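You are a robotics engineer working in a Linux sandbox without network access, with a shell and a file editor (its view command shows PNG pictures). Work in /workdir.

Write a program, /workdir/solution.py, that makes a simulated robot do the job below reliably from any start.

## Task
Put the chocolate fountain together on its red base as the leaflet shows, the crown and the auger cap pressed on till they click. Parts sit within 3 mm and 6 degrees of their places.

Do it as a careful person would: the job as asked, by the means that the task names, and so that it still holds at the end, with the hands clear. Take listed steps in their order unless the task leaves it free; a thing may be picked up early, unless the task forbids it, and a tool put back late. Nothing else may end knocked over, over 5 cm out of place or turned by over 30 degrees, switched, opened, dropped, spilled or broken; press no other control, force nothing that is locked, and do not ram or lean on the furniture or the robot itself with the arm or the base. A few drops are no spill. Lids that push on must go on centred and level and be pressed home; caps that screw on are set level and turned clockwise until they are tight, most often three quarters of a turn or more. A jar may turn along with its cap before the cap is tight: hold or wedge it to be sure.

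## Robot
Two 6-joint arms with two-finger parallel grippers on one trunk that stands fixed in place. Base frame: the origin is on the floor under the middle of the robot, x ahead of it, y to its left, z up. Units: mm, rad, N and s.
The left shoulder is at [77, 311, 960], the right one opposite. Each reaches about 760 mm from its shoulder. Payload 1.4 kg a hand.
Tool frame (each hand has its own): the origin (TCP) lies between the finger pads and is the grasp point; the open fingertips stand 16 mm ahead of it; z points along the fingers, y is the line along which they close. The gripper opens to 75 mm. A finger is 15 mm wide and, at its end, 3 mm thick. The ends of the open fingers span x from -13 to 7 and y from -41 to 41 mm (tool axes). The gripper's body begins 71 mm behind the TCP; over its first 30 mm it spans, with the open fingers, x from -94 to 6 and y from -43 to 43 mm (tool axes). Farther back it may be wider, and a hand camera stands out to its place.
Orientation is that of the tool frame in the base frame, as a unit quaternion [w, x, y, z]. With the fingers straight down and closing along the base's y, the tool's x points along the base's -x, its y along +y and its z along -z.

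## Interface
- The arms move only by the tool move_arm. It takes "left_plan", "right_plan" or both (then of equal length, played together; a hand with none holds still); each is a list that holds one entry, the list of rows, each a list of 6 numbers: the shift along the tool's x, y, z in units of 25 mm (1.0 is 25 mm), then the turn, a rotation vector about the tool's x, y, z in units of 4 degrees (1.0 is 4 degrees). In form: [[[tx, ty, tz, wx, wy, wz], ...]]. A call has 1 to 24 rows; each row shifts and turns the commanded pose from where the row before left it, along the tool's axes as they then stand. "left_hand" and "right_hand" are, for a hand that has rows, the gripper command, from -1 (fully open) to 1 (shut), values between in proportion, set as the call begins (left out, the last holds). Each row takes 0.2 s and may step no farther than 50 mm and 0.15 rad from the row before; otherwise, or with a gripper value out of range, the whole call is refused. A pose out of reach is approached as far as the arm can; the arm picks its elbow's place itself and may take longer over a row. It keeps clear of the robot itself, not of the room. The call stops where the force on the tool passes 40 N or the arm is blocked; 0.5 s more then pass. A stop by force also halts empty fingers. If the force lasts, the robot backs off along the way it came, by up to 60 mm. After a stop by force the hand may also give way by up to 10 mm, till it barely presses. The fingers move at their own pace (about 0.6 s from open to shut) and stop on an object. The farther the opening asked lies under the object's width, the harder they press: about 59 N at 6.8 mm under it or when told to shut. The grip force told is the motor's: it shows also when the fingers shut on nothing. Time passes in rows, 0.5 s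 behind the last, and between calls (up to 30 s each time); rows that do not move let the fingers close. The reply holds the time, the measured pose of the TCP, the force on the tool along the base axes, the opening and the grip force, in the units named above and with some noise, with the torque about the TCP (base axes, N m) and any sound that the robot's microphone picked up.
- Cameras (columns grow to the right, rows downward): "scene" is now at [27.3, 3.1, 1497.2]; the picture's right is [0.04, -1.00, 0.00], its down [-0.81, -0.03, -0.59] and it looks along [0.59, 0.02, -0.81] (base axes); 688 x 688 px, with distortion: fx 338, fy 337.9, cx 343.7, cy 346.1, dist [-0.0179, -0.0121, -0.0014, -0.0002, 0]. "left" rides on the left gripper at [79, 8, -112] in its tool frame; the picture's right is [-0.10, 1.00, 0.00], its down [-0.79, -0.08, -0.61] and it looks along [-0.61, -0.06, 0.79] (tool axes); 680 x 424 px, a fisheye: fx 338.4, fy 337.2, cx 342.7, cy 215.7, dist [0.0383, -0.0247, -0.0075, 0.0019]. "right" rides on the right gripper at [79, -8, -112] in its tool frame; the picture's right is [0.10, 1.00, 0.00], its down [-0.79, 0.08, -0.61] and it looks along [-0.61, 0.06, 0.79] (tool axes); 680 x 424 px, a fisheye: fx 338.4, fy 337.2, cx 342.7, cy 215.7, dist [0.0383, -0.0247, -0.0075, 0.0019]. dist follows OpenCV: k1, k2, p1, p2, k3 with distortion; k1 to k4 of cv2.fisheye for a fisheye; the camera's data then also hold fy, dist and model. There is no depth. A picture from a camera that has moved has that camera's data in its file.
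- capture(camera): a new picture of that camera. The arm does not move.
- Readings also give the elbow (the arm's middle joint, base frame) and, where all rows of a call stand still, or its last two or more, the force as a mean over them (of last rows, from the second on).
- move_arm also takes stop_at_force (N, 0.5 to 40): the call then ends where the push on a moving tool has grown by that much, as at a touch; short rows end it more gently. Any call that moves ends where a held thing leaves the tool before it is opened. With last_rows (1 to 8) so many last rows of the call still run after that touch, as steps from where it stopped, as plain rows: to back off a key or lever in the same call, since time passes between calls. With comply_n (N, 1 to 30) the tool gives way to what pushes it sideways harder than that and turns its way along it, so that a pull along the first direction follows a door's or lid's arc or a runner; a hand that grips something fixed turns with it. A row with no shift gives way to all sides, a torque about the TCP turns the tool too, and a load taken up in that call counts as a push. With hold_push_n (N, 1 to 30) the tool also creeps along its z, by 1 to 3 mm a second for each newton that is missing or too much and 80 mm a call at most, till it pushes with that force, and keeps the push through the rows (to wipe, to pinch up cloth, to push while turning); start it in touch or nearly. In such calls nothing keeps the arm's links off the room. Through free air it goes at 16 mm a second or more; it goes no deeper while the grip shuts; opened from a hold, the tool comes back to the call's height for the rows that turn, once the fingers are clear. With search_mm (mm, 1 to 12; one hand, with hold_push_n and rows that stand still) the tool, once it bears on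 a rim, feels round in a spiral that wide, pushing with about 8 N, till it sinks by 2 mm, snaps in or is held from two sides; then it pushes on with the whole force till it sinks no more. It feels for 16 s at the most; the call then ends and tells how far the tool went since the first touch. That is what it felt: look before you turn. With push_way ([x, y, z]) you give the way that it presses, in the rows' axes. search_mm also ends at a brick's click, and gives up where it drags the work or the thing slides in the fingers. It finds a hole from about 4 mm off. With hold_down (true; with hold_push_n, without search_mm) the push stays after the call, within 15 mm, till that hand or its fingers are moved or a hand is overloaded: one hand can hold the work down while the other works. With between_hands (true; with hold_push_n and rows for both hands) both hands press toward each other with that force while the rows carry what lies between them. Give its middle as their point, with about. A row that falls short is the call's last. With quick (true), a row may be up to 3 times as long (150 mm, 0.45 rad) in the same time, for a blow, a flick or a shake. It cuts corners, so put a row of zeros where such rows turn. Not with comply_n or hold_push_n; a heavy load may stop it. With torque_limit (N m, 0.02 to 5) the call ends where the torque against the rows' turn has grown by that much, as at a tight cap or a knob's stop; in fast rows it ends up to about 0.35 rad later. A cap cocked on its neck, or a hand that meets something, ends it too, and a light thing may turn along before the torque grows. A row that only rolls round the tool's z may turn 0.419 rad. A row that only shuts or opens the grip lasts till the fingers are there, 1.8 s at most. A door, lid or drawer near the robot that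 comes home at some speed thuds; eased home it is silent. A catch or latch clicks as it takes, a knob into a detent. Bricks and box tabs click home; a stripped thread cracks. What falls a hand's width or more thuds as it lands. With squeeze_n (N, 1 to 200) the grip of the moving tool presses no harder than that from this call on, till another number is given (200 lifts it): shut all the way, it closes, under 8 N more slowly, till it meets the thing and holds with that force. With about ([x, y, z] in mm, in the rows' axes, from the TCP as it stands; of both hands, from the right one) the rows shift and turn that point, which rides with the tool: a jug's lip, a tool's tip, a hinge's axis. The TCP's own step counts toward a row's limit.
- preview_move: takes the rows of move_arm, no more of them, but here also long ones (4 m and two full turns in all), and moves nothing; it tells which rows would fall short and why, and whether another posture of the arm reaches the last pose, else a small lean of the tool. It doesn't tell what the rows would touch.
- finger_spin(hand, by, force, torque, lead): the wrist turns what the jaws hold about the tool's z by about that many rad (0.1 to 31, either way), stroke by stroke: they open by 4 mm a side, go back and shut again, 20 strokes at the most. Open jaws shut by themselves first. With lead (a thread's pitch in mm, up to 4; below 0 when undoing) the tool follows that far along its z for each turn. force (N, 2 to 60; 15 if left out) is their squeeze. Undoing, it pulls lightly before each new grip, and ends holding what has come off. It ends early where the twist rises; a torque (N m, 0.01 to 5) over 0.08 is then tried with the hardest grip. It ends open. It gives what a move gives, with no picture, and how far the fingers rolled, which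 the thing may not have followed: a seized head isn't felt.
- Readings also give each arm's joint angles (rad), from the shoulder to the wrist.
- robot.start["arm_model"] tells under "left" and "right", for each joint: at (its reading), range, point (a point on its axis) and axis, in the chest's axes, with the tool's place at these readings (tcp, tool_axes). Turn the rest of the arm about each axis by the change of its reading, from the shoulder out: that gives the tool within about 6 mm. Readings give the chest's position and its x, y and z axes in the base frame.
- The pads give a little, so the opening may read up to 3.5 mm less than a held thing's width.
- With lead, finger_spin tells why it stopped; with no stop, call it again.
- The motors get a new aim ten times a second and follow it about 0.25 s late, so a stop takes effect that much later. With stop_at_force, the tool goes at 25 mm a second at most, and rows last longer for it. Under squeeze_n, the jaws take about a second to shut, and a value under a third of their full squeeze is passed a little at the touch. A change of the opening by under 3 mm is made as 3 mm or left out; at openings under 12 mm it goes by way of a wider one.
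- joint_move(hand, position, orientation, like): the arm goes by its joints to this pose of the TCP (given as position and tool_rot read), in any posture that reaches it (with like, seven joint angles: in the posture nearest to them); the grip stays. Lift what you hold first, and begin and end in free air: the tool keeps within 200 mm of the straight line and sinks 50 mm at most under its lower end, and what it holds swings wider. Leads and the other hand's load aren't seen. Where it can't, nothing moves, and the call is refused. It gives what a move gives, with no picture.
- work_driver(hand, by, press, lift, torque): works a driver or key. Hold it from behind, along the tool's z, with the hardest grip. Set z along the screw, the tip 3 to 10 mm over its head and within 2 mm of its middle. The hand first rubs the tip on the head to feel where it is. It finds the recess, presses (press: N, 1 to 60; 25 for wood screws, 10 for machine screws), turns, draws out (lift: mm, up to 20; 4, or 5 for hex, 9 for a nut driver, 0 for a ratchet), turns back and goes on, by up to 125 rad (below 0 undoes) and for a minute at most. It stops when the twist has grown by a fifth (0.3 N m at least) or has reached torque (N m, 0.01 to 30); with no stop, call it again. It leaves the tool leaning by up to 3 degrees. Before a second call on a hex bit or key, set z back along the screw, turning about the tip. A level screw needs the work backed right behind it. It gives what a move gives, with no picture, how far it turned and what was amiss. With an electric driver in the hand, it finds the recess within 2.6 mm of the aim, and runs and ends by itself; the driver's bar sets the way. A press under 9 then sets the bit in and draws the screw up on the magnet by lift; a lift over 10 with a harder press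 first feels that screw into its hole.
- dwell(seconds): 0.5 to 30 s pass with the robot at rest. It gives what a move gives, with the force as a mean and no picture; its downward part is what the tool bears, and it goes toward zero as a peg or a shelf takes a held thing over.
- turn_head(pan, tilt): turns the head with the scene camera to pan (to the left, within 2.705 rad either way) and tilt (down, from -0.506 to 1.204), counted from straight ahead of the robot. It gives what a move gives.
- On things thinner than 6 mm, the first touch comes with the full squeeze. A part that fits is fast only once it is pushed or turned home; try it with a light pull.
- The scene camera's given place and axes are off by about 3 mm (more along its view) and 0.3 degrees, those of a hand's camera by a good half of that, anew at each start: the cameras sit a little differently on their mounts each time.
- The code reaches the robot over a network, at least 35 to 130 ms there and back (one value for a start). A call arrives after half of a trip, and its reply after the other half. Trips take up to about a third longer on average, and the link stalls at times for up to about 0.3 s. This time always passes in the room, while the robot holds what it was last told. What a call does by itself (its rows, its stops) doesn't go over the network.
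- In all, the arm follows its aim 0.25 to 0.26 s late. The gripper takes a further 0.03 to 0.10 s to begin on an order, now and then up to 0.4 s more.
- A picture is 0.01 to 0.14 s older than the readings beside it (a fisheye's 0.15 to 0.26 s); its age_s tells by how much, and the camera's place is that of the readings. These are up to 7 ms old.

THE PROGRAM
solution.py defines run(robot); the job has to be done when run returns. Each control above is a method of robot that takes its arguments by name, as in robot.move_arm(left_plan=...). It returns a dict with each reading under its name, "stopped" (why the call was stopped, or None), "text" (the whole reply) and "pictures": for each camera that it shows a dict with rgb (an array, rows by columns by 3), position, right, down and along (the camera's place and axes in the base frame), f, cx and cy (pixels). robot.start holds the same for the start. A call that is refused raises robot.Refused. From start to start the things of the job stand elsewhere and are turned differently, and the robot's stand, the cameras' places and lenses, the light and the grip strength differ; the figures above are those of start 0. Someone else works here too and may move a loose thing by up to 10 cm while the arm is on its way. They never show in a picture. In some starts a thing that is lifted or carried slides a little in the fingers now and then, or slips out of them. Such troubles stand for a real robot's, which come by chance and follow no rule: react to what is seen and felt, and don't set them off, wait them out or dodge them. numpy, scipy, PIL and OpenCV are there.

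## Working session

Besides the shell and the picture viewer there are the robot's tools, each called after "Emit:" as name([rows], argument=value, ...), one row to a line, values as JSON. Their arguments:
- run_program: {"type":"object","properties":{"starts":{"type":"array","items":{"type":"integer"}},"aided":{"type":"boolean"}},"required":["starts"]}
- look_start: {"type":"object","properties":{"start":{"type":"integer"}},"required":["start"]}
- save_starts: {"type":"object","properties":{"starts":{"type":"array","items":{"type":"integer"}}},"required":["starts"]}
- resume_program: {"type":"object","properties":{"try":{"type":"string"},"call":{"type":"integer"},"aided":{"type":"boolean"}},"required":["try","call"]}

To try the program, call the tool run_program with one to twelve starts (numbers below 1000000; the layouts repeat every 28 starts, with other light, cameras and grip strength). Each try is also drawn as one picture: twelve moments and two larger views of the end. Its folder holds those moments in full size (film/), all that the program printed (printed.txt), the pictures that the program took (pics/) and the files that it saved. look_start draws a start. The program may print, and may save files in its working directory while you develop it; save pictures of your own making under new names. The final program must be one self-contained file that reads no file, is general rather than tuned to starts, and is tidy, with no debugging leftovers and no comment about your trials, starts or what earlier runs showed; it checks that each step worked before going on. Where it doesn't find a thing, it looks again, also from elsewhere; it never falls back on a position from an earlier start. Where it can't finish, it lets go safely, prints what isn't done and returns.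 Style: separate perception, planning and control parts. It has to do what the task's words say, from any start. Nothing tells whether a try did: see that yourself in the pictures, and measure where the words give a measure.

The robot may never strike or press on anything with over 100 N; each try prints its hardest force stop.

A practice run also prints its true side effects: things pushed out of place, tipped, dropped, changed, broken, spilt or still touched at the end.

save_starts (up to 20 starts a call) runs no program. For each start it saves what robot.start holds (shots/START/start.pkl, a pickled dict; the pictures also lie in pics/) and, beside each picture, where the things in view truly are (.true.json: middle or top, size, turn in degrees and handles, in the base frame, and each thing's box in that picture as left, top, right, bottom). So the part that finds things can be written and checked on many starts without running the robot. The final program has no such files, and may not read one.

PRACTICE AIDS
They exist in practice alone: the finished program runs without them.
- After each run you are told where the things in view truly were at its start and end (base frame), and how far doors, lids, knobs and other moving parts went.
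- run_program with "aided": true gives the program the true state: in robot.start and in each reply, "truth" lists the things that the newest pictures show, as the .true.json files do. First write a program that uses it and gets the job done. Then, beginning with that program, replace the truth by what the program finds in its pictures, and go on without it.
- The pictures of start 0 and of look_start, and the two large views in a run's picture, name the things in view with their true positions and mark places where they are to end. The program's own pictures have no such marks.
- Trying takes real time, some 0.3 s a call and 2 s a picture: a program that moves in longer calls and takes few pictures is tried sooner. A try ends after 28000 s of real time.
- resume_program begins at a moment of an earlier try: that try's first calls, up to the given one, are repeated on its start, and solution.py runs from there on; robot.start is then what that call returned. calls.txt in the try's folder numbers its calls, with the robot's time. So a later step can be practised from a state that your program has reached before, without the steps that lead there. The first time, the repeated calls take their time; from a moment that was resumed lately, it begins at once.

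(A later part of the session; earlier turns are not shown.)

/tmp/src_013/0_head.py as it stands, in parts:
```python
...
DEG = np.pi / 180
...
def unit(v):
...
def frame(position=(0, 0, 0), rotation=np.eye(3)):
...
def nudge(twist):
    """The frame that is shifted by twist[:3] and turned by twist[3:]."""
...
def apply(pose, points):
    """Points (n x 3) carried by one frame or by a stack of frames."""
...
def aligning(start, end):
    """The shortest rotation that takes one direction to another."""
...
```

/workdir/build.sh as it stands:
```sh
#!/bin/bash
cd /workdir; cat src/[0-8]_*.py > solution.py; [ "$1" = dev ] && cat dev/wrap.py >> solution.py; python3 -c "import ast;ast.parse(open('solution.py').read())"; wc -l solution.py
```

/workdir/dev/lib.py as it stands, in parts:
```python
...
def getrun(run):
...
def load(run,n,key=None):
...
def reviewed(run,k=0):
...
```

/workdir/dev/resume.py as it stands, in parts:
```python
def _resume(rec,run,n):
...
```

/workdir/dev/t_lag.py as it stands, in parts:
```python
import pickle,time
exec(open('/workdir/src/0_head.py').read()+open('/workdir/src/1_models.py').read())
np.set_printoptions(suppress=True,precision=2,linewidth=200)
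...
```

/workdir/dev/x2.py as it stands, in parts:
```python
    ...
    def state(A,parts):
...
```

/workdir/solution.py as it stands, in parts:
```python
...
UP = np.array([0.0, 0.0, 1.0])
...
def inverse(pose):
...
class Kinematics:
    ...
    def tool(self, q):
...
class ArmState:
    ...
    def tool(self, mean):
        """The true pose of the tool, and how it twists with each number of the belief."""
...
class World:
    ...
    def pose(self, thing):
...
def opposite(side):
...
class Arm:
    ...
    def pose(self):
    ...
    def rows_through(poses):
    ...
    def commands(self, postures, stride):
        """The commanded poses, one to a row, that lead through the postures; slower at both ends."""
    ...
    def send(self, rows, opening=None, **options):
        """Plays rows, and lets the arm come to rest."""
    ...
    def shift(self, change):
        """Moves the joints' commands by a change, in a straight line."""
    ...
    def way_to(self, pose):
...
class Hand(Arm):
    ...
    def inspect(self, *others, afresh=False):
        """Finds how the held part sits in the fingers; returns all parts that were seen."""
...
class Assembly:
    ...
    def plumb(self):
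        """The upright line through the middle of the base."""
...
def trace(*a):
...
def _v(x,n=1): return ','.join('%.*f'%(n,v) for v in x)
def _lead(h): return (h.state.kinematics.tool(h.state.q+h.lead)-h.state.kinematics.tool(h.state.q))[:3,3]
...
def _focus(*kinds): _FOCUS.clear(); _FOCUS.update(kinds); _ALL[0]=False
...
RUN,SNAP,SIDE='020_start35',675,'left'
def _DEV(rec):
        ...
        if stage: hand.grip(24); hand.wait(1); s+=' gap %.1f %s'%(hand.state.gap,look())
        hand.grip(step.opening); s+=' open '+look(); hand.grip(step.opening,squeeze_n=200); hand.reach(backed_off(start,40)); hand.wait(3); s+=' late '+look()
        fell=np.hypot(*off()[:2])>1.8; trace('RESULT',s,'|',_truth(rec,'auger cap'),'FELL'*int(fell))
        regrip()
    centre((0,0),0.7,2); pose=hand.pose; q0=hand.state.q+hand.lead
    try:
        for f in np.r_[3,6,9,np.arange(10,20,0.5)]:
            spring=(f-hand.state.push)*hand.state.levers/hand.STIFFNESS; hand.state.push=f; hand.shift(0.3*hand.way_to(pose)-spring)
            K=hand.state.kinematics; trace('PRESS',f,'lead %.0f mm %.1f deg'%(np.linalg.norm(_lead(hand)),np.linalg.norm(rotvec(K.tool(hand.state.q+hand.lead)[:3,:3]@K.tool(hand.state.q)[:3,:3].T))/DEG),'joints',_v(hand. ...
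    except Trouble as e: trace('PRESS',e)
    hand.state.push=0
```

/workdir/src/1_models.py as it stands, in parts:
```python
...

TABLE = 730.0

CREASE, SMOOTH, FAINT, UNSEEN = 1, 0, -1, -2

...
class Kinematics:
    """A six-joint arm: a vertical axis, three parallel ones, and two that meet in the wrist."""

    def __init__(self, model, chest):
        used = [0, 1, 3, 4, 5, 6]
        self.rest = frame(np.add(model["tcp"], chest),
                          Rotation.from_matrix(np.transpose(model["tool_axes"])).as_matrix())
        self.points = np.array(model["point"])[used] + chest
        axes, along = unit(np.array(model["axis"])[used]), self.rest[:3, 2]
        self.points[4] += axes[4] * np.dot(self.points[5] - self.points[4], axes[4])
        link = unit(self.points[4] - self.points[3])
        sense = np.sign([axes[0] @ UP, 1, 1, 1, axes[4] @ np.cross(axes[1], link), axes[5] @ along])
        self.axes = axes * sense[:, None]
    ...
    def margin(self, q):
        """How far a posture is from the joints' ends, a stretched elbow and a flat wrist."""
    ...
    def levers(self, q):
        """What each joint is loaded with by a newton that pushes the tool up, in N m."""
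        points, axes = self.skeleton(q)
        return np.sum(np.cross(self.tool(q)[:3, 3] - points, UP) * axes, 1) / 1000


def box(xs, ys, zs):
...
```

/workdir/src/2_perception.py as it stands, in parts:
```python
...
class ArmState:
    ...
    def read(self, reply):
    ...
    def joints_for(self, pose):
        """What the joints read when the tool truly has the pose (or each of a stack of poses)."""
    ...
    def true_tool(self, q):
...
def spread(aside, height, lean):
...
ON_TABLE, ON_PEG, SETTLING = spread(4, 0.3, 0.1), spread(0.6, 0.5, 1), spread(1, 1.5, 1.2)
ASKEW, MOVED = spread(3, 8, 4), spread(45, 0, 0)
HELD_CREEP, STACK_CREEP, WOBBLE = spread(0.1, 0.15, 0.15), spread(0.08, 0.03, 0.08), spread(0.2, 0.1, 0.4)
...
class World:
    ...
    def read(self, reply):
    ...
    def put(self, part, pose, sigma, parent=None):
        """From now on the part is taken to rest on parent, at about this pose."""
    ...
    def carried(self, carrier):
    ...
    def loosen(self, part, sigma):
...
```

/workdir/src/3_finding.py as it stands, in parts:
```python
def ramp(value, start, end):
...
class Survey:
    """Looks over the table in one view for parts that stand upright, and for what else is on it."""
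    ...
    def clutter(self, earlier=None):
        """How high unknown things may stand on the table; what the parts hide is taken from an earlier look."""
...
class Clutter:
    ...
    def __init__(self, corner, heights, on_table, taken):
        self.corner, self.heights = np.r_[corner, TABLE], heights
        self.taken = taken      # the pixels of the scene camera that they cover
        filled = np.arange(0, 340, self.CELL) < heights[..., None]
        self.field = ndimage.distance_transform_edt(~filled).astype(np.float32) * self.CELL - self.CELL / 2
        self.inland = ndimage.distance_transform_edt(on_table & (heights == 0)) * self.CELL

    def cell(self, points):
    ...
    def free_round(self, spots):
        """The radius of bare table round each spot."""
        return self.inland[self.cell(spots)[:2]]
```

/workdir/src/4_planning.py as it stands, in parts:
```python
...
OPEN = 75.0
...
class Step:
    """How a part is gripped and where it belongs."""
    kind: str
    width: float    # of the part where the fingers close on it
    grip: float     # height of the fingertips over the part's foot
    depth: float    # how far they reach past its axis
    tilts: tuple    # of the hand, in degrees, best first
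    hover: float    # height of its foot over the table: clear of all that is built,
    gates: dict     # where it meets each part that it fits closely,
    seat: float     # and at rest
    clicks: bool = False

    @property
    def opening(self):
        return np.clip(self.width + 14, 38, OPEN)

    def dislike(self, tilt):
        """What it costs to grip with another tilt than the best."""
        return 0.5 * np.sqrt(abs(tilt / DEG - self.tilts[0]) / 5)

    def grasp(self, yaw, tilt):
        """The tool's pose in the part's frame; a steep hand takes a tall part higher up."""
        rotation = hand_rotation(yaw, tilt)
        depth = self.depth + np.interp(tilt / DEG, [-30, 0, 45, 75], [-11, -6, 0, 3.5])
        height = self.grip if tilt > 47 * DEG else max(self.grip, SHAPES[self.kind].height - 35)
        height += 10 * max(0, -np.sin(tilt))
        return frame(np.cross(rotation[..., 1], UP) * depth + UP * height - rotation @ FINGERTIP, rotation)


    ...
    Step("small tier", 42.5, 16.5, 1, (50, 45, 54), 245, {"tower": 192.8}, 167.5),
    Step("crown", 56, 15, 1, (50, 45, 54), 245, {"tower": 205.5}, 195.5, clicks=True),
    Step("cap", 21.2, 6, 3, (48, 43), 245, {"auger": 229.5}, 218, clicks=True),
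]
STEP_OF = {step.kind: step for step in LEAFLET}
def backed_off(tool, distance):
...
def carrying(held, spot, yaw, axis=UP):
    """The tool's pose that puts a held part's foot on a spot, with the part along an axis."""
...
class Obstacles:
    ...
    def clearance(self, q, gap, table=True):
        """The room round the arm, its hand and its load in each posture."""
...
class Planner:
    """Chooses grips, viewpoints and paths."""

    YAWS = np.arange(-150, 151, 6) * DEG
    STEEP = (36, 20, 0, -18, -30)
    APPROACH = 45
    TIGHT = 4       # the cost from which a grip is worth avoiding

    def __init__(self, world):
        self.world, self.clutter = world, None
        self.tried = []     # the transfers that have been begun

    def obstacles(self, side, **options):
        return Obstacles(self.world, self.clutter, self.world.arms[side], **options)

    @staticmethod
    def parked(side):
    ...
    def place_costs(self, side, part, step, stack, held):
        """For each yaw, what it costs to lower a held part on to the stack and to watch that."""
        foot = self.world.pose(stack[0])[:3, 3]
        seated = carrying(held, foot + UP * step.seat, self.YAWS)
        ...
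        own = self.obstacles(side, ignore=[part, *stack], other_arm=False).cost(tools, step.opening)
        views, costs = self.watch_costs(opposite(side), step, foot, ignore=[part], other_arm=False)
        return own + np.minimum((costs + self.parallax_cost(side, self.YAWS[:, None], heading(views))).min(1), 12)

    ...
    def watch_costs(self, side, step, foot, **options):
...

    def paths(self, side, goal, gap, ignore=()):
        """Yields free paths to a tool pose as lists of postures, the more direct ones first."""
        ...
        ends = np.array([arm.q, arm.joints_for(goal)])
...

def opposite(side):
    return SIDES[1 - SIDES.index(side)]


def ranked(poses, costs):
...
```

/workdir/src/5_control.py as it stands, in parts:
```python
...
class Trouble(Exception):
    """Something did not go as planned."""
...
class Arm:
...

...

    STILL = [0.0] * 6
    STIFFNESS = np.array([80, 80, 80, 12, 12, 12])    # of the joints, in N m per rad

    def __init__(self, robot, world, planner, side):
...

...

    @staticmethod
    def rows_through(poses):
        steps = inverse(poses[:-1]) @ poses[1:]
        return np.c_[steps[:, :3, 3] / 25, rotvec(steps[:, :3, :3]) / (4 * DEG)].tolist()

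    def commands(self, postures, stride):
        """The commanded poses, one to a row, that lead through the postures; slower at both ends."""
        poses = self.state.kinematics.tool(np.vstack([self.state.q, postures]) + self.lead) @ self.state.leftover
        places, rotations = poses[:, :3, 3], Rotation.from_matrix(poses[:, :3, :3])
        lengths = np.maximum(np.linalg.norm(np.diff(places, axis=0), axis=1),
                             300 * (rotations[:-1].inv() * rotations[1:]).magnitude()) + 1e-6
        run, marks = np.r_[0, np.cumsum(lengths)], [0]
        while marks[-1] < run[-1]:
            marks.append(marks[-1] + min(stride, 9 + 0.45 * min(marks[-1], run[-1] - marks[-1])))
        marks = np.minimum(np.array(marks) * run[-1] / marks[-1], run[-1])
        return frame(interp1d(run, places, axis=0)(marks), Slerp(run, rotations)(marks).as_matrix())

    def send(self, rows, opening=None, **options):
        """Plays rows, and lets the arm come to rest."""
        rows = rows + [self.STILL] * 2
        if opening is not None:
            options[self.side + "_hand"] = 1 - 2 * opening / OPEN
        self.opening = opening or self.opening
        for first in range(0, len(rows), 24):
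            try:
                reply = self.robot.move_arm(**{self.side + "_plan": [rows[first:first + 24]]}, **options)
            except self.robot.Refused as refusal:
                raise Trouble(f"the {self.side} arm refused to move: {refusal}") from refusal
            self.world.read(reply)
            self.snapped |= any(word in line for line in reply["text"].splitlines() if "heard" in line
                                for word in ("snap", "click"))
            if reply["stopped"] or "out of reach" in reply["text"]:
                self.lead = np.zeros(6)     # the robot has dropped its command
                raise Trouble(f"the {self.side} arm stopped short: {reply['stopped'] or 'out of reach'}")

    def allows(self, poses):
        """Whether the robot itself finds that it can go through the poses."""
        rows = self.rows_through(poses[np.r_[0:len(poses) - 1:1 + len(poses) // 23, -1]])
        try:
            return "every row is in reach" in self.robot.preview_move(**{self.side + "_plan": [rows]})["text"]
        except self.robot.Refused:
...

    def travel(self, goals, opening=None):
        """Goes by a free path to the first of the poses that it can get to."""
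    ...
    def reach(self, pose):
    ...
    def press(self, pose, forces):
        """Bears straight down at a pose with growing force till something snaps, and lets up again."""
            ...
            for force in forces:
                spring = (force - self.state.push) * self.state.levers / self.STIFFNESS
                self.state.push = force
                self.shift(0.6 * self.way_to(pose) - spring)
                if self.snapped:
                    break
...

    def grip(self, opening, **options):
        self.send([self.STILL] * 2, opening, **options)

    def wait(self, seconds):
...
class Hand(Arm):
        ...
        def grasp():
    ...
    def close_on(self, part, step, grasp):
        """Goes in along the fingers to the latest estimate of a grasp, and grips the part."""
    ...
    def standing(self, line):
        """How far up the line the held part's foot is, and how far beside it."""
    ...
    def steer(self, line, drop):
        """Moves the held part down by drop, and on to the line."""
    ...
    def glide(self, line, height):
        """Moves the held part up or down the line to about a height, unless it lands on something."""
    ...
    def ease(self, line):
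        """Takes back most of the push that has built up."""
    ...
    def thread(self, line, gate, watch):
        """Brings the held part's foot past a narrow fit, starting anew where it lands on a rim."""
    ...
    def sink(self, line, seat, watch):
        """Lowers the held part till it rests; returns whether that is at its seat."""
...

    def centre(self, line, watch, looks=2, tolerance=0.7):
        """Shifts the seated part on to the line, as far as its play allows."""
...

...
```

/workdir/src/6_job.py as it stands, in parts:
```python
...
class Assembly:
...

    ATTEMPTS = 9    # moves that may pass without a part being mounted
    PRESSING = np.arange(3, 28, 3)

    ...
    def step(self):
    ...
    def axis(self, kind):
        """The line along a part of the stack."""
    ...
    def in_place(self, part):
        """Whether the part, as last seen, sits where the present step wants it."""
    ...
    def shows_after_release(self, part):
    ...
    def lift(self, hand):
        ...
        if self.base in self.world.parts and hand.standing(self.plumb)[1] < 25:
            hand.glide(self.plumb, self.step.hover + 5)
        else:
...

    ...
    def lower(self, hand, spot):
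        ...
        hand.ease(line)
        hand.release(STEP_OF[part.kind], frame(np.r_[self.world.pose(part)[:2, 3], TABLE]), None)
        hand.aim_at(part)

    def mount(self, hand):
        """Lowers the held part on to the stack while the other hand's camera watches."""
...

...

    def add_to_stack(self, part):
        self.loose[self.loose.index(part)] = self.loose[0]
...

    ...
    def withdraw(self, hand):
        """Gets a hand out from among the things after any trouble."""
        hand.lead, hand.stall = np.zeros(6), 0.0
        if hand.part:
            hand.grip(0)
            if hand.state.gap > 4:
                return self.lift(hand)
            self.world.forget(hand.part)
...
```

```bash
cd /workdir; grep -h "RESULT\|PRESS\|!!" runs/023*/trace.txt | cut -c1-170
```

```text
[26] RESULT soft 0 stage 0 n 7 held 0.5,-0.1,219.0 gap 20.6 open 0.5,-0.2 late 0.7,0.2 | cap 1,0,961 t1 
[67] RESULT soft 1 stage 0 n 7 held 0.2,-0.4,218.9 gap 21.4 open -0.6,0.7 late -0.6,0.7 | cap -1,0,961 t0 
[110] RESULT soft 0 stage 1 n 6 held 0.2,0.1,218.9 gap 20.5 gap 23.5 0.3,0.5 open 0.2,0.3 late 0.1,0.6 | cap 0,0,961 t0 
[155] RESULT soft 1 stage 1 n 7 held -0.2,0.1,218.9 gap 21.4 gap 24.2 -0.4,0.7 open -0.6,0.6 late -0.2,0.8 | cap 0,1,961 t0 
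[195] RESULT soft 0 stage 0 n 7 held -0.3,0.1,219.0 gap 20.6 open -0.3,0.5 late -0.0,0.6 | cap 0,1,961 t0 
[245] RESULT soft 1 stage 0 n 16 held 0.3,0.1,219.0 gap 21.2 open -1.1,0.5 late -0.4,-0.1 | cap 0,0,961 t0 
[293] RESULT soft 0 stage 1 n 11 held -0.1,0.2,219.0 gap 20.5 gap 24.5 -0.1,0.4 open -0.3,0.4 late -0.3,0.2 | cap 0,0,961 t0 
[361] RESULT soft 1 stage 1 n 30 held -0.1,-0.7,219.1 gap 21.4 gap 24.2 -0.3,0.5 open -0.5,0.7 late -0.4,0.8 | cap 0,1,961 t0 
[404] RESULT soft 0 stage 0 n 10 held -0.1,-0.4,219.0 gap 20.5 open -0.2,-0.5 late -0.2,-0.1 | cap 0,0,961 t0 
[448] RESULT soft 1 stage 0 n 11 held 0.4,-0.2,219.2 gap 21.4 open -0.5,0.3 late -0.5,0.3 | cap 0,0,961 t0 
[501] RESULT soft 0 stage 1 n 15 held -0.0,0.1,219.2 gap 20.5 gap 24.5 -0.2,-0.5 open -0.5,-0.2 late -0.3,-0.4 | cap 0,0,961 t0 
[551] RESULT soft 1 stage 1 n 12 held -0.3,0.2,219.1 gap 21.2 gap 24.2 1.8,0.2 open 3.3,0.5 late 3.4,0.4 | cap 4,1,961 t2 FELL
[582] RESULT soft 0 stage 0 n 9 held 0.2,-0.1,219.3 gap 20.6 open 3.5,0.2 late 3.7,0.1 | cap 4,0,960 t2 FELL
[612] RESULT soft 1 stage 0 n 7 held 0.1,0.1,219.2 gap 21.4 open -0.4,-0.5 late -0.7,0.1 | cap 0,0,961 t0 
[656] RESULT soft 0 stage 1 n 7 held 0.2,0.4,219.2 gap 20.6 gap 23.6 0.7,0.9 open 2.2,1.7 late 2.3,1.7 | cap 3,2,961 t1 FELL
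[689] RESULT soft 1 stage 1 n 6 held 0.5,0.1,219.2 gap 21.4 gap 24.2 -0.4,-0.3 open -0.6,-0.3 late -0.5,-0.4 | cap 0,0,961 t0 
[711] PRESS 3.0 lead 34 mm 8.7 deg joints -0.09,0.12,-0.15,0.08,-0.13,0.06 F -0.1,0.8,4.6
[712] PRESS 6.0 lead 42 mm 10.6 deg joints -0.09,0.14,-0.14,0.11,-0.14,0.06 F -1.0,1.6,8.1
[713] PRESS 9.0 lead 57 mm 13.4 deg joints -0.09,0.16,-0.12,0.15,-0.15,0.06 F -1.8,0.6,10.4
[714] PRESS 10.0 lead 62 mm 14.4 deg joints -0.08,0.17,-0.12,0.16,-0.15,0.05 F -0.4,0.6,13.2
[715] PRESS 10.5 lead 65 mm 15.0 deg joints -0.08,0.17,-0.11,0.16,-0.15,0.05 F -1.8,1.5,11.0
[716] PRESS 11.0 lead 68 mm 15.6 deg joints -0.08,0.17,-0.11,0.17,-0.16,0.05 F -1.5,1.5,12.0
[717] PRESS 11.5 lead 71 mm 16.2 deg joints -0.08,0.17,-0.11,0.18,-0.16,0.05 F -2.2,1.1,12.4
[718] PRESS 12.0 lead 74 mm 16.9 deg joints -0.08,0.18,-0.11,0.19,-0.16,0.05 F -0.9,1.3,13.2
[719] PRESS 12.5 lead 77 mm 17.6 deg joints -0.08,0.18,-0.11,0.20,-0.17,0.04 F -2.1,1.1,13.0
[720] PRESS 13.0 lead 80 mm 18.2 deg joints -0.08,0.18,-0.10,0.20,-0.17,0.04 F -2.9,2.0,14.2
[721] PRESS 13.5 lead 83 mm 18.8 deg joints -0.08,0.18,-0.10,0.21,-0.17,0.04 F -2.3,0.9,14.9
[722] PRESS 14.0 lead 86 mm 19.3 deg joints -0.08,0.19,-0.09,0.21,-0.17,0.04 F -1.9,1.6,14.5
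[723] PRESS 14.5 lead 89 mm 20.0 deg joints -0.07,0.19,-0.09,0.22,-0.17,0.04 F -1.5,2.2,15.3
[724] PRESS 15.0 lead 92 mm 20.7 deg joints -0.08,0.19,-0.09,0.23,-0.18,0.04 F -1.2,0.3,16.4
[725] PRESS 15.5 lead 95 mm 21.5 deg joints -0.07,0.20,-0.09,0.24,-0.18,0.04 F -0.6,1.0,16.6
[726] PRESS 16.0 lead 99 mm 22.0 deg joints -0.07,0.19,-0.08,0.24,-0.18,0.04 F -1.0,2.1,16.4
[727] PRESS 16.5 lead 102 mm 22.7 deg joints -0.07,0.20,-0.08,0.25,-0.18,0.04 F -1.4,0.8,19.5
[728]    !! move_arm stopped in row 3 (left hand): the arm was blocked; the commanded pose is now the measured one ['stops so far: 1', 'stopped in row 3 (left hand): the 
[728] PRESS the left arm stopped short: stopped in row 3 (left hand): the arm was blocked; the commanded pose is now the measured one
```

```bash
cd /workdir; cat > dev/x4.py <<'E'
def _DEV(rec):
    A=_resume(rec,RUN,SNAP); W=A.world; part=A.loose[0]; step=A.step; _focus('cap','crown')
    hand=A.hands[SIDE]; other=opposite(hand.side); hand.inspect(other); pose=hand.pose; K=hand.state.kinematics
    off=lambda: (inverse(A.plumb())@W.pose(part))[:3,3]
    def rep(f): trace('PRESS',f,'lead %.0f'%np.linalg.norm(_lead(hand)),'off',_v(off()),'F',_v(hand.state.force),'t',rec.log[-1][2]['time'])
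    try:
        for f in [3,6,9,11,13,15,17,19]:
            spring=(f-hand.state.push)*hand.state.levers/hand.STIFFNESS; hand.state.push=f; change=0.5*hand.way_to(pose)-spring
            if f<=9: hand.shift(change)
            else:
                command=hand.state.q+hand.lead+change; down=K.tool(command)[:3,:3].T@-UP
                hand.send(hand.rows_through(hand.commands(hand.state.q+change,15)),hold_push_n=f,push_way=down.tolist(),hold_down=True); hand.lead=command-hand.state.q
            rep(f)
        hand.send([]); rep('still')
    except Trouble as e: trace('PRESS',e)
    hand.state.push=0
E
./build.sh dev; (cat dev/resume.py; echo "RUN,SNAP,SIDE='020_start35',675,'left'"; cat dev/x4.py) >> solution.py
```

```text
2041 solution.py
```

Emit:
resume_program(try="020_start35", call=676)

```text
start 35: the program ran to its end; ended at 892 s after 9 calls; force stops 0; side effects: fountain cap is still touched; picture: runs/024_start35/film.png
truly, at the start (base frame, mm): fountain base middle [546.0, 128.0, 772.0], turned -94.0 degrees; fountain basin middle [580.0, 318.0, 745.0], turned -90.0 degrees; fountain auger middle [611.0, -127.0, 819.0], turned -76.0 degrees; fountain tower middle [348.0, 14.0, 797.0], turned -24.0 degrees; large tier middle [404.0, 371.0, 743.0], turned 95.0 degrees; tier spacer middle [431.0, 265.0, 738.0], turned -159.0 degrees; medium tier middle [500.0, -35.0, 743.0], turned 113.0 degrees; tier spacer middle [412.0, 140.0, 738.0], turned 84.0 degrees; small tier middle [375.0, -100.0, 743.0], turned 100.0 degrees; fountain crown middle [341.0, 237.0, 742.0], turned -159.0 degrees; auger cap middle [405.0, 3.0, 742.0], turned 90.0 degrees; pump spring middle [400.0, 483.0, 768.0], turned -90.0 degrees; valve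 ball middle [400.0, 543.0, 749.0], turned -90.0 degrees; small parts board middle [400.0, 513.0, 742.0], turned -90.0 degrees; pump plunger middle [510.0, 463.0, 774.0], turned -90.0 degrees; sauce crock middle [510.0, 673.0, 782.0], turned -90.0 degrees
truly, at the end (base frame, mm): fountain base middle [547.0, 128.0, 772.0], turned -94.0 degrees; fountain basin middle [547.0, 128.0, 803.0], turned -89.0 degrees; fountain auger middle [548.0, 128.0, 881.0], turned -53.0 degrees; fountain tower middle [548.0, 128.0, 869.0], turned 10.0 degrees; large tier middle [547.0, 128.0, 849.0], turned 24.0 degrees; medium tier middle [547.0, 128.0, 880.0], turned 78.0 degrees; small tier middle [547.0, 128.0, 912.0], turned 113.0 degrees; fountain crown middle [548.0, 128.0, 938.0], turned 110.0 degrees; auger cap middle [549.0, 127.0, 960.0], turned 97.0 degrees; leaflet middle [784.0, 134.0, 863.0], turned -91.0 degrees; peg stand middle [609.0, -127.0, 741.0], turned -76.0 degrees; pump barrel middle [600.0, 463.0, 794.0], turned -90.0 degrees; pump plunger middle [510.0, 463.0, 774.0], turned -90.0 degrees; pump spring middle [400.0, 483.0, 768.0], turned -90.0 degrees
wall 38 cpu 1
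```

```bash
cd /workdir; grep -h "RESULT\|PRESS\|!!" runs/024*/trace.txt | cut -c1-250
```

```text
[3] PRESS 3 lead 21 off -0.1,0.4,219.5 F 2.0,-0.8,4.0 t 883.1
[4] PRESS 6 lead 42 off 0.0,0.5,219.7 F -0.7,-0.1,6.9 t 884.6
[5] PRESS 9 lead 62 off 0.0,0.4,219.9 F 0.4,-0.2,9.8 t 886.0
[6] PRESS 11 lead 76 off -0.1,0.2,220.1 F -0.1,0.2,12.4 t 887.4
[7] PRESS 13 lead 88 off -0.6,0.6,219.8 F -0.4,-0.8,14.2 t 888.9
[8] PRESS 15 lead 101 off -0.4,0.3,219.5 F -2.0,0.6,15.5 t 890.3
[9]    !! move_arm stopped in row 4 (left hand): the arm was blocked; the commanded pose is now the measured one ['stops so far: 1', 'stopped in row 4 (left hand): the arm was blocked; the commanded pose is now the measured one']
[9] PRESS the left arm stopped short: stopped in row 4 (left hand): the arm was blocked; the commanded pose is now the measured one
```

```bash
cd /workdir; cat > dev/x4.py <<'E'
def _DEV(rec):
    A=_resume(rec,RUN,SNAP); W=A.world; part=A.loose[0]; step=A.step; _focus('cap','crown')
    hand=A.hands[SIDE]; other=opposite(hand.side); hand.inspect(other); pose=hand.pose; K=hand.state.kinematics
    off=lambda: (inverse(A.plumb())@W.pose(part))[:3,3]
    def rep(f): trace('PRESS',f,'lead %.0f'%np.linalg.norm(_lead(hand)),'off',_v(off()),'F',_v(hand.state.force),'t',rec.log[-1][2]['time'])
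    try:
        for f in [3,6,9,12,14,16,18,20]:
            spring=(f-hand.state.push)*hand.state.levers/hand.STIFFNESS; hand.state.push=f; change=0.5*hand.way_to(pose)-spring
            if f<=12: hand.shift(change)
            else:
                down=K.tool(hand.state.q+hand.lead)[:3,:3].T@-UP
                hand.send([hand.STILL]*8,hold_push_n=f,push_way=down.tolist(),hold_down=True)
            rep(f)
        hand.send([]); rep('still')
    except Trouble as e: trace('PRESS',e)
    hand.state.push=0
E
./build.sh dev; (cat dev/resume.py; echo "RUN,SNAP,SIDE='020_start35',675,'left'"; cat dev/x4.py) >> solution.py
```

```text
2041 solution.py
```

Emit:
resume_program(try="020_start35", call=676)

```text
start 35: the program ran to its end; ended at 899 s after 10 calls; force stops 0; side effects: fountain cap is still touched; picture: runs/025_start35/film.png
truly, at the start (base frame, mm): fountain base middle [546.0, 128.0, 772.0], turned -94.0 degrees; fountain basin middle [580.0, 318.0, 745.0], turned -90.0 degrees; fountain auger middle [611.0, -127.0, 819.0], turned -76.0 degrees; fountain tower middle [348.0, 14.0, 797.0], turned -24.0 degrees; large tier middle [404.0, 371.0, 743.0], turned 95.0 degrees; tier spacer middle [431.0, 265.0, 738.0], turned -159.0 degrees; medium tier middle [500.0, -35.0, 743.0], turned 113.0 degrees; tier spacer middle [412.0, 140.0, 738.0], turned 84.0 degrees; small tier middle [375.0, -100.0, 743.0], turned 100.0 degrees; fountain crown middle [341.0, 237.0, 742.0], turned -159.0 degrees; auger cap middle [405.0, 3.0, 742.0], turned 90.0 degrees; pump spring middle [400.0, 483.0, 768.0], turned -90.0 degrees; valve ball middle [400.0, 543.0, 749.0], turned -90.0 degrees; small parts board middle [400.0, 513.0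, 742.0], turned -90.0 degrees; pump plunger middle [510.0, 463.0, 774.0], turned -90.0 degrees; sauce crock middle [510.0, 673.0, 782.0], turned -90.0 degrees
truly, at the end (base frame, mm): fountain base middle [547.0, 128.0, 772.0], turned -94.0 degrees; fountain basin middle [547.0, 128.0, 803.0], turned -89.0 degrees; fountain auger middle [556.0, 123.0, 881.0], turned -52.0 degrees; large tier middle [551.0, 126.0, 851.0], turned 25.0 degrees; medium tier middle [554.0, 123.0, 882.0], turned 78.0 degrees; small tier middle [557.0, 121.0, 913.0], turned 113.0 degrees; fountain crown middle [561.0, 120.0, 939.0], turned 111.0 degrees; auger cap middle [565.0, 117.0, 960.0], turned 97.0 degrees; leaflet middle [784.0, 134.0, 863.0], turned -91.0 degrees; peg stand middle [609.0, -127.0, 741.0], turned -76.0 degrees; pump barrel middle [600.0, 463.0, 794.0], turned -90.0 degrees; pump plunger middle [510.0, 463.0, 774.0], turned -90.0 degrees; pump spring middle [400.0, 483.0, 768.0], turned -90.0 degrees
wall 57 cpu 1
```

```bash
cd /workdir; grep -h "RESULT\|PRESS\|!!" runs/025*/trace.txt | cut -c1-250
```

```text
[3] PRESS 3 lead 21 off -0.4,-0.0,219.6 F 3.8,-1.0,3.4 t 883.0
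[4] PRESS 6 lead 42 off -0.3,0.4,219.8 F -0.2,-0.7,6.2 t 884.5
[5] PRESS 9 lead 62 off -0.3,0.4,220.0 F -0.6,0.5,8.4 t 885.9
[6] PRESS 12 lead 82 off -0.4,0.6,220.0 F -1.9,0.1,12.0 t 887.3
[7] PRESS 14 lead 82 off 0.7,-0.2,220.4 F -0.7,0.1,14.7 t 889.9
[8] PRESS 16 lead 83 off 4.4,-2.6,220.7 F -0.7,-0.7,15.6 t 892.5
[9] PRESS 18 lead 84 off 8.4,-5.1,220.8 F -2.8,-0.3,17.4 t 895.1
[10]    !! move_arm stopped in row 10 (left hand): the arm was blocked; the commanded pose is now the measured one ['stops so far: 1', 'stopped in row 10 (left hand): the arm was blocked; the commanded pose is now the measured one']
[10] PRESS the left arm stopped short: stopped in row 10 (left hand): the arm was blocked; the commanded pose is now the measured one
```

```bash
cd /workdir/dev; cat > t_comp.py <<'E'
from lib import *
W,v=load('020_start35',675); S=np.array([80,80,80,12,12,12]); step=STEP_OF['cap']
for foot in ([400,40],[520,85],[546,128],[577,-71],[620,0],[650,60]):
  print(foot)
  for side,sg in (('left',-1),('right',1)):
    arm=W.arms[side]; K=arm.kinematics; s=''
    for tilt in (48,40,30,20):
        row=[]
        for yaw in (20,45,70):
            T=carrying(inverse(step.grasp(0,tilt*DEG)),np.r_[foot,TABLE+218],np.array(sg*yaw*DEG)); q=arm.joints_for(T)
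            if not np.isfinite(q).all(): row.append(' -- '); continue
            d=K.tool(q-K.levers(q)/S*12)[:3,3]-K.tool(q)[:3,3]; row.append('%3.0f%s'%(np.linalg.norm(d),' ' if K.margin(q)>0 else '!'))
        s+=' | %d:'%tilt+''.join(row)
    print('  ',side[0],s)
E
python3 t_comp.py
```

```text
[400, 40]
   l  | 48: 74  77  67  | 40: 64  66  59  | 30: 52  53  49  | 20: 41  41  40 
   r  | 48: 81  89  82  | 40: 73  78  74  | 30: 61  64  62  | 20: 50  51  51 
[520, 85]
   l  | 48: 86  83  70  | 40: 75  73  63  | 30: 61  60  54  | 20: --  --  -- 
   r  | 48: 99 104  95  | 40: 87! 91  --  | 30: --  --  --  | 20: --  --  -- 
[546, 128]
   l  | 48: 87  81  68  | 40: 76  72  62  | 30: 62  59  --  | 20: --  --  -- 
   r  | 48: -- 108! --  | 40: --  --  --  | 30: --  --  --  | 20: --  --  -- 
[577, -71]
   l  | 48: --  --  --  | 40: --  --  --  | 30: --  --  --  | 20: --  --  -- 
   r  | 48: 99  95  81  | 40: 87  85  73! | 30: --  --  --  | 20: --  --  -- 
[620, 0]
   l  | 48: --  --  --  | 40: --  --  --  | 30: --  --  --  | 20: --  --  -- 
   r  | 48:107 105  --  | 40: --  --  --  | 30: --  --  --  | 20: --  --  -- 
[650, 60]
   l  | 48: --  --  --  | 40: --  --  --  | 30: --  --  --  | 20: --  --  -- 
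   r  | 48: --  --  --  | 40: --  --  --  | 30: --  --  --  | 20: --  --  -- 
```

```bash
cd /workdir/dev; cat > t_edge.py <<'E'
from lib import *
import re
rows=[]
for d in sorted(glob.glob('/workdir/runs/018*')):
    run=os.path.basename(d); L=getrun(run)[1]; W,P,v=reviewed(run); C=P.clutter
    S=Survey(W,v); xs,ys=(np.arange(lo,hi,6) for lo,hi in S.AREA.T); cells=box(xs,ys,[TABLE]).reshape(len(xs),len(ys),3)
    top=cells[C.inland>0][:,:2]; planes=ConvexHull(top).equations; front=planes[planes[:,0]<-0.8]
    out=[]
    for m in re.finditer(r'\[(\d+)\] (MOUNT (.*)|SETDOWN)',open(d+'/trace.txt').read()):
        n=int(m[1]); k=next(i for i in range(n+1,len(L)) if L[i][0]=='move_arm'); side='left' if 'left_plan' in L[k][1] else 'right'
        prev=[e[2] for e in L[:k] if side+'_position' in e[2]][-1]; w,x,y,z=prev[side+'_tool_rot']; T=frame(prev[side+'_position'],Rotation.from_quat([x,y,z,w]).as_matrix()); pts=[T[:3,3]]
        for r in L[k][1][side+'_plan'][0]: T=T@nudge(np.r_[np.array(r[:3])*25,np.array(r[3:])*4*DEG]); pts.append(T[:3,3])
        pts=np.array(pts); inl=12-(pts[:,:2]@front[:,:2].T+front[:,2]).max(1); hi=pts[:,2]>870
        out.append('%s %.0f/%.0f'%((m[3] or 'set')[:2],inl[0],inl[hi].min() if hi.any() else 999))
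    print(run[-2:],' '.join(out))
E
python3 t_edge.py
```

```text
37 ba 262/249 au 329/229 to 248/184 la 56/30 sp 28/82 me 218/161 sp 65/172 sm 148/213 cr 116/72 ca 98/60
38 ba 260/196 au 302/229 to 182/172 la 78/82 sp 69/74 me 208/80 sp 81/87 sm 57/89 cr 81/106 ca 240/111
40 ba 267/260 au 291/239 to 223/192 la 91/93 sp 73/119 me 177/116 sp 105/7 sm 116/119 cr 6/93 ca 263/127
42 ba 287/278 au 326/267 to 198/141 la 98/71 sp 44/138 me 210/216 sp 66/114 sm 85/197 cr 105/111 ca 324/266
43 ba 234/189 au 286/273 to 424/219 la 66/120 sp 79/131 me 221/178 sp 77/129 sm 185/155 cr 54/122 ca 98/167
44 ba 264/253 au 337/245 to 140/143 la 104/117 sp 80/102 me 206/151 sp 56/94 sm 51/98 cr 52/100 ca 308/244
46 se 344/257 ba 277/241 au 311/228 to 250/206 la 114/92 sp 88/60 me 209/94 sp 89/54 sm 65/145 cr 67/116 ca 135/141
47 ba 253/247 au 310/231 to 60/95 la 73/75 sp 46/97 me 233/173 me 225/229 sp 42/95 sm 158/124 cr 126/86 ca 333/232
49 ba 238/247 au 296/205 to 191/170 la 50/31 sp 61/40 me 172/175 se 48/73 sp 180/183 sm 28/97 cr 31/1 ca 20/25
50 ba 248/181 au 331/158 to 322/208 la 61/161 sp 71/-25 me 206/147 sp 31/90 sm 194/166 cr 73/78 ca 349/208
51 ba 272/272 au 326/258 to 84/170 la 79/91 sp 78/123 me 213/219 sp 130/91 sm 103/182 cr 75/140 ca 360/156
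53 ba 249/196 au 173/173 to 332/179 la 60/63 sp 27/29 me 146/11 sp -1/1 sm -14/-17 cr 49/-3 ca 95/66
```

```bash
cd /workdir; python3 - <<'E'
def edit(p,*pairs):
    s=open(p).read()
    for a,b in pairs:
        assert s.count(a)==1,(p,a,s.count(a))
        s=s.replace(a,b)
    open(p,'w').write(s)
edit('src/1_models.py',
('''    """A six-joint arm: a vertical axis, three parallel ones, and two that meet in the wrist."""
''','''    """A six-joint arm: a vertical axis, three parallel ones, and two that meet in the wrist."""

    STIFFNESS = np.array([80, 80, 80, 12, 12, 12])    # of the joints, in N m per rad
'''),
('''        return np.sum(np.cross(self.tool(q)[:3, 3] - points, UP) * axes, 1) / 1000
''','''        return np.sum(np.cross(self.tool(q)[..., None, :3, 3] - points, UP) * axes, -1) / 1000

    def spring(self, q, force):
        """How far the joints' commands have to lead for the tool to bear down with a force."""
        return -force * self.levers(q) / self.STIFFNESS
'''))
edit('src/3_finding.py',
('''        self.inland = ndimage.distance_transform_edt(on_table & (heights == 0)) * self.CELL
''','''        self.bare = ndimage.distance_transform_edt(on_table & (heights == 0)) * self.CELL
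        self.rim = ndimage.distance_transform_edt(on_table) * self.CELL
'''),
('''        return self.inland[self.cell(spots)[:2]]''','''        return self.bare[self.cell(spots)[:2]]

    def inland(self, points):
        """How far the points are from the table's edges."""
        return self.rim[self.cell(points)[:2]]'''))
edit('src/4_planning.py',
('''    clicks: bool = False
''','''    click: float = 0    # about how hard it has to be pressed on, in N
'''),
('(50, 45, 54), 245, {"tower": 205.5}, 195.5, clicks=True)','(50, 45, 54), 245, {"tower": 205.5}, 195.5, click=10)'),
('(48, 43), 245, {"auger": 229.5}, 218, clicks=True)','(48, 43, 38), 245, {"auger": 229.5}, 218, click=12)'),
('''        views, costs = self.watch_costs(opposite(side), step, foot, ignore=[part], other_arm=False)
        return own + ''','''        own += self.press_cost(self.world.arms[side], seated, step.click)
        views, costs = self.watch_costs(opposite(side), step, foot, ignore=[part], other_arm=False)
        return own + '''),
('''    @staticmethod
    def parallax_cost(''','''    @staticmethod
    def press_cost(arm, tools, force):
        """Grows as the command has to lead so far that the robot would take the arm to be blocked."""
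        q = np.nan_to_num(arm.joints_for(tools))
        lead = np.linalg.norm((arm.true_tool(q + arm.kinematics.spring(q, force)) - arm.true_tool(q))[:, :3, 3], axis=1)
        return ((lead - 70) / 12).clip(0) ** 2

    @staticmethod
    def parallax_cost('''))
s=open('src/4_planning.py').read()
a=s.index('    def paths(self'); b=s.index('def opposite(')
s=s[:a]+'''    @staticmethod
    def routes(arm, ends):
        """Yields lists of postures that lead from one to another: straight, or by way of higher ones."""
        yield ends
        tools = arm.true_tool(ends)
        inward = unit((arm.kinematics.foot - tools[:, :3, 3]) * [1, 1, 0])
        for height, pull in itertools.product((840, 900, 960, 1020, 1070), (0, 70, 140, 220, -80)):
            places = np.c_[tools[:, :2, 3], np.maximum(tools[:, 2, 3], height)] + pull * inward
            vias = arm.joints_for(frame(places, tools[:, :3, :3]))
            able = np.nan_to_num(arm.kinematics.margin(vias), nan=-1) > 0
            for used in ([0], [1], [0, 1]):
                if able[used].all():
                    yield np.vstack([ends[:1], vias[used], ends[1:]])

    def paths(self, side, goal, gap):
        """Yields free paths to a tool pose as lists of postures, first the short ones that keep a load over the table."""
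        arm, obstacles = self.world.arms[side], self.obstacles(side)
        ends = np.array([arm.q, arm.joints_for(goal)])
        if not np.isfinite(ends).all():
            return
        start, end_rooms, loaded = arm.true_tool(arm.q), obstacles.clearance(ends, gap), self.world.carried(arm)
        routes, candidates = list(self.routes(arm, ends)), []
        if loaded and self.clutter.inland(start[:3, 3]) < self.EDGE:
            for via in arm.joints_for(frame(start[:3, 3] + box((50, 100), (-50, 0, 50), [20]), start[:3, :3])):
                if arm.kinematics.margin(via) > 0:
                    routes += [np.vstack([arm.q, route]) for route in self.routes(arm, np.array([via, ends[1]]))]
        for route in routes:
            q = np.vstack([np.linspace(a, b, 2 + int(np.abs(b - a).max() / 0.035))[1:]
                           for a, b in itertools.pairwise(route)])
            places = arm.true_tool(q)[:, :3, 3]
            steps = np.linalg.norm(np.diff(np.vstack([start[:3, 3], places]), axis=0), axis=1)
            risk = ramp(self.clutter.inland(places), self.EDGE, 0) * ramp(places[:, 2] - TABLE, 60, 180) if loaded else 0
            candidates.append((np.sum(steps * (1 + 4 * risk)), q, np.cumsum(steps)))
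        candidates.sort(key=lambda candidate: candidate[0])
        for room in (30, 16, 9):
            for _, q, run in candidates:
                needed = np.minimum(end_rooms[0] + 0.2 * run, end_rooms[1] + 0.2 * (run[-1] - run)) - 4
                needed = np.minimum(needed, room)
                if all(np.all(obstacles.clearance(q[some], gap) >= needed[some])
                       for some in (slice(2, None, 8), slice(None))):
                    yield q


'''+s[b:]
s=s.replace('''    TIGHT = 4       # the cost from which a grip is worth avoiding
''','''    TIGHT = 4       # the cost from which a grip is worth avoiding
    EDGE = 120      # how near the table's edge a load is better not lifted high
''')
open('src/4_planning.py','w').write(s)
edit('src/5_control.py',
('''    STIFFNESS = np.array([80, 80, 80, 12, 12, 12])    # of the joints, in N m per rad
''',''),
('''                spring = (force - self.state.push) * self.state.levers / self.STIFFNESS
                self.state.push = force
                self.shift(0.6 * self.way_to(pose) - spring)
''','''                spring = self.state.kinematics.spring(self.state.q, force - self.state.push)
                self.state.push = force
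                self.shift(0.6 * self.way_to(pose) + spring)
'''),
('''    def send(self, rows, opening=None, **options):''','''    def send(self, rows, opening=None):'''),
('''        if opening is not None:
            options[self.side + "_hand"] = 1 - 2 * opening / OPEN
''','''        options = {} if opening is None else {self.side + "_hand": 1 - 2 * opening / OPEN}
'''),
('''    def grip(self, opening, **options):
        self.send([self.STILL] * 2, opening, **options)
''','''    def grip(self, opening):
        self.send([self.STILL] * 2, opening)
'''))
s=open('src/5_control.py').read()
a=s.index('    def centre(self')
s=s[:a]+'''    def rock(self, line, height):
        """Moves the held part on to the line at a height, turning it about the drive peg."""
        place, (pivot, goal) = self.world.pose(self.part)[:3, 3], apply(line(), [UP * PEG, UP * height])
        self.reach(frame(goal, aligning(place - pivot, goal - pivot)) @ frame(-place) @ self.pose)

    def centre(self, line, watch, looks, tolerance):
        """Shifts the seated part on to the line, as far as its play allows."""
        rest = None
        for _ in range(looks):
            watch()
            height, aside = self.standing(line)
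            rest = rest or height - 0.3
            if aside < tolerance:
                break
            for _ in range(3):
                if rest > PEG + 100:
                    self.rock(line, rest)
                else:
                    self.steer(line, self.standing(line)[0] - rest)
                if self.standing(line)[1] < 0.7 * tolerance:
                    break

    def release(self, pose, parent):
        """Lets go of the held part, which is to come to rest at a pose, and backs off."""
        start, part = self.pose, self.part
        self.world.put(part, pose, SETTLING, parent)
        self.grip(STEP_OF[part.kind].opening)
        self.reach(backed_off(start, 60))
'''
open('src/5_control.py','w').write(s)
edit('src/1_models.py',('TABLE = 730.0\n','TABLE = 730.0\nPEG = 80.0      # how high over the table the auger bears on the base\'s drive peg\n'))
edit('src/2_perception.py',('ASKEW, MOVED = spread(3, 8, 4), spread(45, 0, 0)','TIPPING, ASKEW, MOVED = spread(2, 0.5, 1.5), spread(3, 8, 4), spread(45, 0, 0)'))
s=open('src/6_job.py').read()
a=s.index('    def mount(self'); b=s.index('    def add_to_stack')
s=s[:a]+'''    def watch(self, hand, afresh=False):
        """Checks with both hands' cameras how the held part and the stack stand to each other."""
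        for part in self.stack:
            wobbles = afresh and part.kind in STEP_OF[hand.part.kind].gates and part is not self.base
            self.world.loosen(part, WOBBLE if wobbles else STACK_CREEP)
        if hand.inspect(opposite(hand.side), afresh=afresh).isdisjoint(self.stack):
            raise Trouble("the fountain is not where it was")

    def bring_over(self, hand):
        """Carries the held part over the stack, and the other hand to where it can watch."""
        step, held, foot = self.step, self.world.held(hand.part), self.world.pose(self.base)[:3, 3]
        costs = self.planner.place_costs(hand.side, hand.part, step, self.stack, held)
        hand.travel(ranked(carrying(held, foot + UP * (step.hover + 5), self.planner.YAWS), costs)[:4])
        watcher = self.hands[opposite(hand.side)]
        watcher.travel(self.planner.watch(watcher.side, step, foot)[:8], OPEN)
        self.watch(hand, afresh=True)

    def mount(self, hand):
        """Lowers the held part on to the stack, presses it on if it has to click, and lets go."""
        step, part, watch = self.step, hand.part, functools.partial(self.watch, hand)
        self.bring_over(hand)
        hand.snapped, hand.stall = False, 0.0
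        for kind, gate in step.gates.items():
            line = self.axis(kind)
            hand.thread(line, gate, watch)
        seated = hand.sink(line, step.seat, watch)
        hand.ease(line)
        near = hand.standing(line)[0] < step.seat + 10
        if step.click and near and not hand.snapped:
            with contextlib.suppress(Trouble):
                hand.press(hand.pose, self.PRESSING)
        if not near or step.click and not hand.snapped:
            raise Trouble(f"the {part.kind} does not go home")
        if step.click:      # it stays on, whatever follows
            self.add_to_stack(part)
        if part.kind == "cap":
            return self.balance(hand)
        self.leave_centred(hand)
        shows = self.shows_after_release(part)
        if not step.click:
            if not (self.in_place(part) if shows else seated):
                raise Trouble(f"the {part.kind} does not sit in its place")
            self.add_to_stack(part)

    def leave_centred(self, hand, looks=2, tolerance=0.7):
        with contextlib.suppress(Trouble):
            hand.centre(self.plumb, functools.partial(self.watch, hand), looks, tolerance)
        self.let_go(hand)

    def let_go(self, hand):
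        """Releases the held part on its seat."""
        seat = self.step.seat if hand.part in self.loose else STEP_OF[hand.part.kind].seat
        over = hand.standing(self.plumb)[0] - seat
        hand.release(frame(self.world.pose(hand.part)[:3, 3] - UP * over), self.base)

    def balance(self, hand):
        """Leaves the capped auger upright; let go a little askew, it tips against the tower and is righted again."""
        cap, grasp = hand.part, frame(rotation=hand.pose[:3, :3]) @ frame(-self.world.held(hand.part)[:3, 3])
        for attempt in range(self.ATTEMPTS):
            if attempt:
                hand.close_on(cap, STEP_OF[cap.kind], lambda: frame(self.world.pose(cap)[:3, 3]) @ grasp)
            self.leave_centred(hand, looks=6, tolerance=0.5)
            hand.wait(10)
            self.world.loosen(cap, TIPPING)
            if not self.shows_after_release(cap):
                raise Trouble("the cap does not show on the auger")
            if np.linalg.norm((self.world.pose(cap) - self.plumb())[:2, 3]) < 1.8:
                return
        raise Trouble("the auger keeps leaning against the tower")

'''+s[b:]
open('src/6_job.py','w').write(s)
edit('src/6_job.py',
('PRESSING = np.arange(3, 28, 3)','PRESSING = np.r_[3, 6, np.arange(8, 24, 1.5)]'),
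('hand.glide(self.plumb, self.step.hover + 5)','hand.glide(self.plumb, STEP_OF[hand.part.kind].hover + 5)'),
('hand.release(STEP_OF[part.kind], frame(','hand.release(frame('),
('''        hand.lead, hand.stall = np.zeros(6), 0.0
        if hand.part:
''','''        hand.lead, hand.stall = np.zeros(6), 0.0
        if hand.part in self.stack:
            self.let_go(hand)
        if hand.part:
'''))
E
sed -i 's/C\.inland>0/C.bare>0/' dev/lib.py dev/t_edge.py; grep -n "ignore" src/5_control.py src/6_job.py; grep -n "inland" dev/*.py | cut -c1-80; ./build.sh dev
```

```text
dev/t_det.py:14:        C=S.clutter(); h=cv2.applyColorMap(np.clip(C.heights*1.6
2119 solution.py
```

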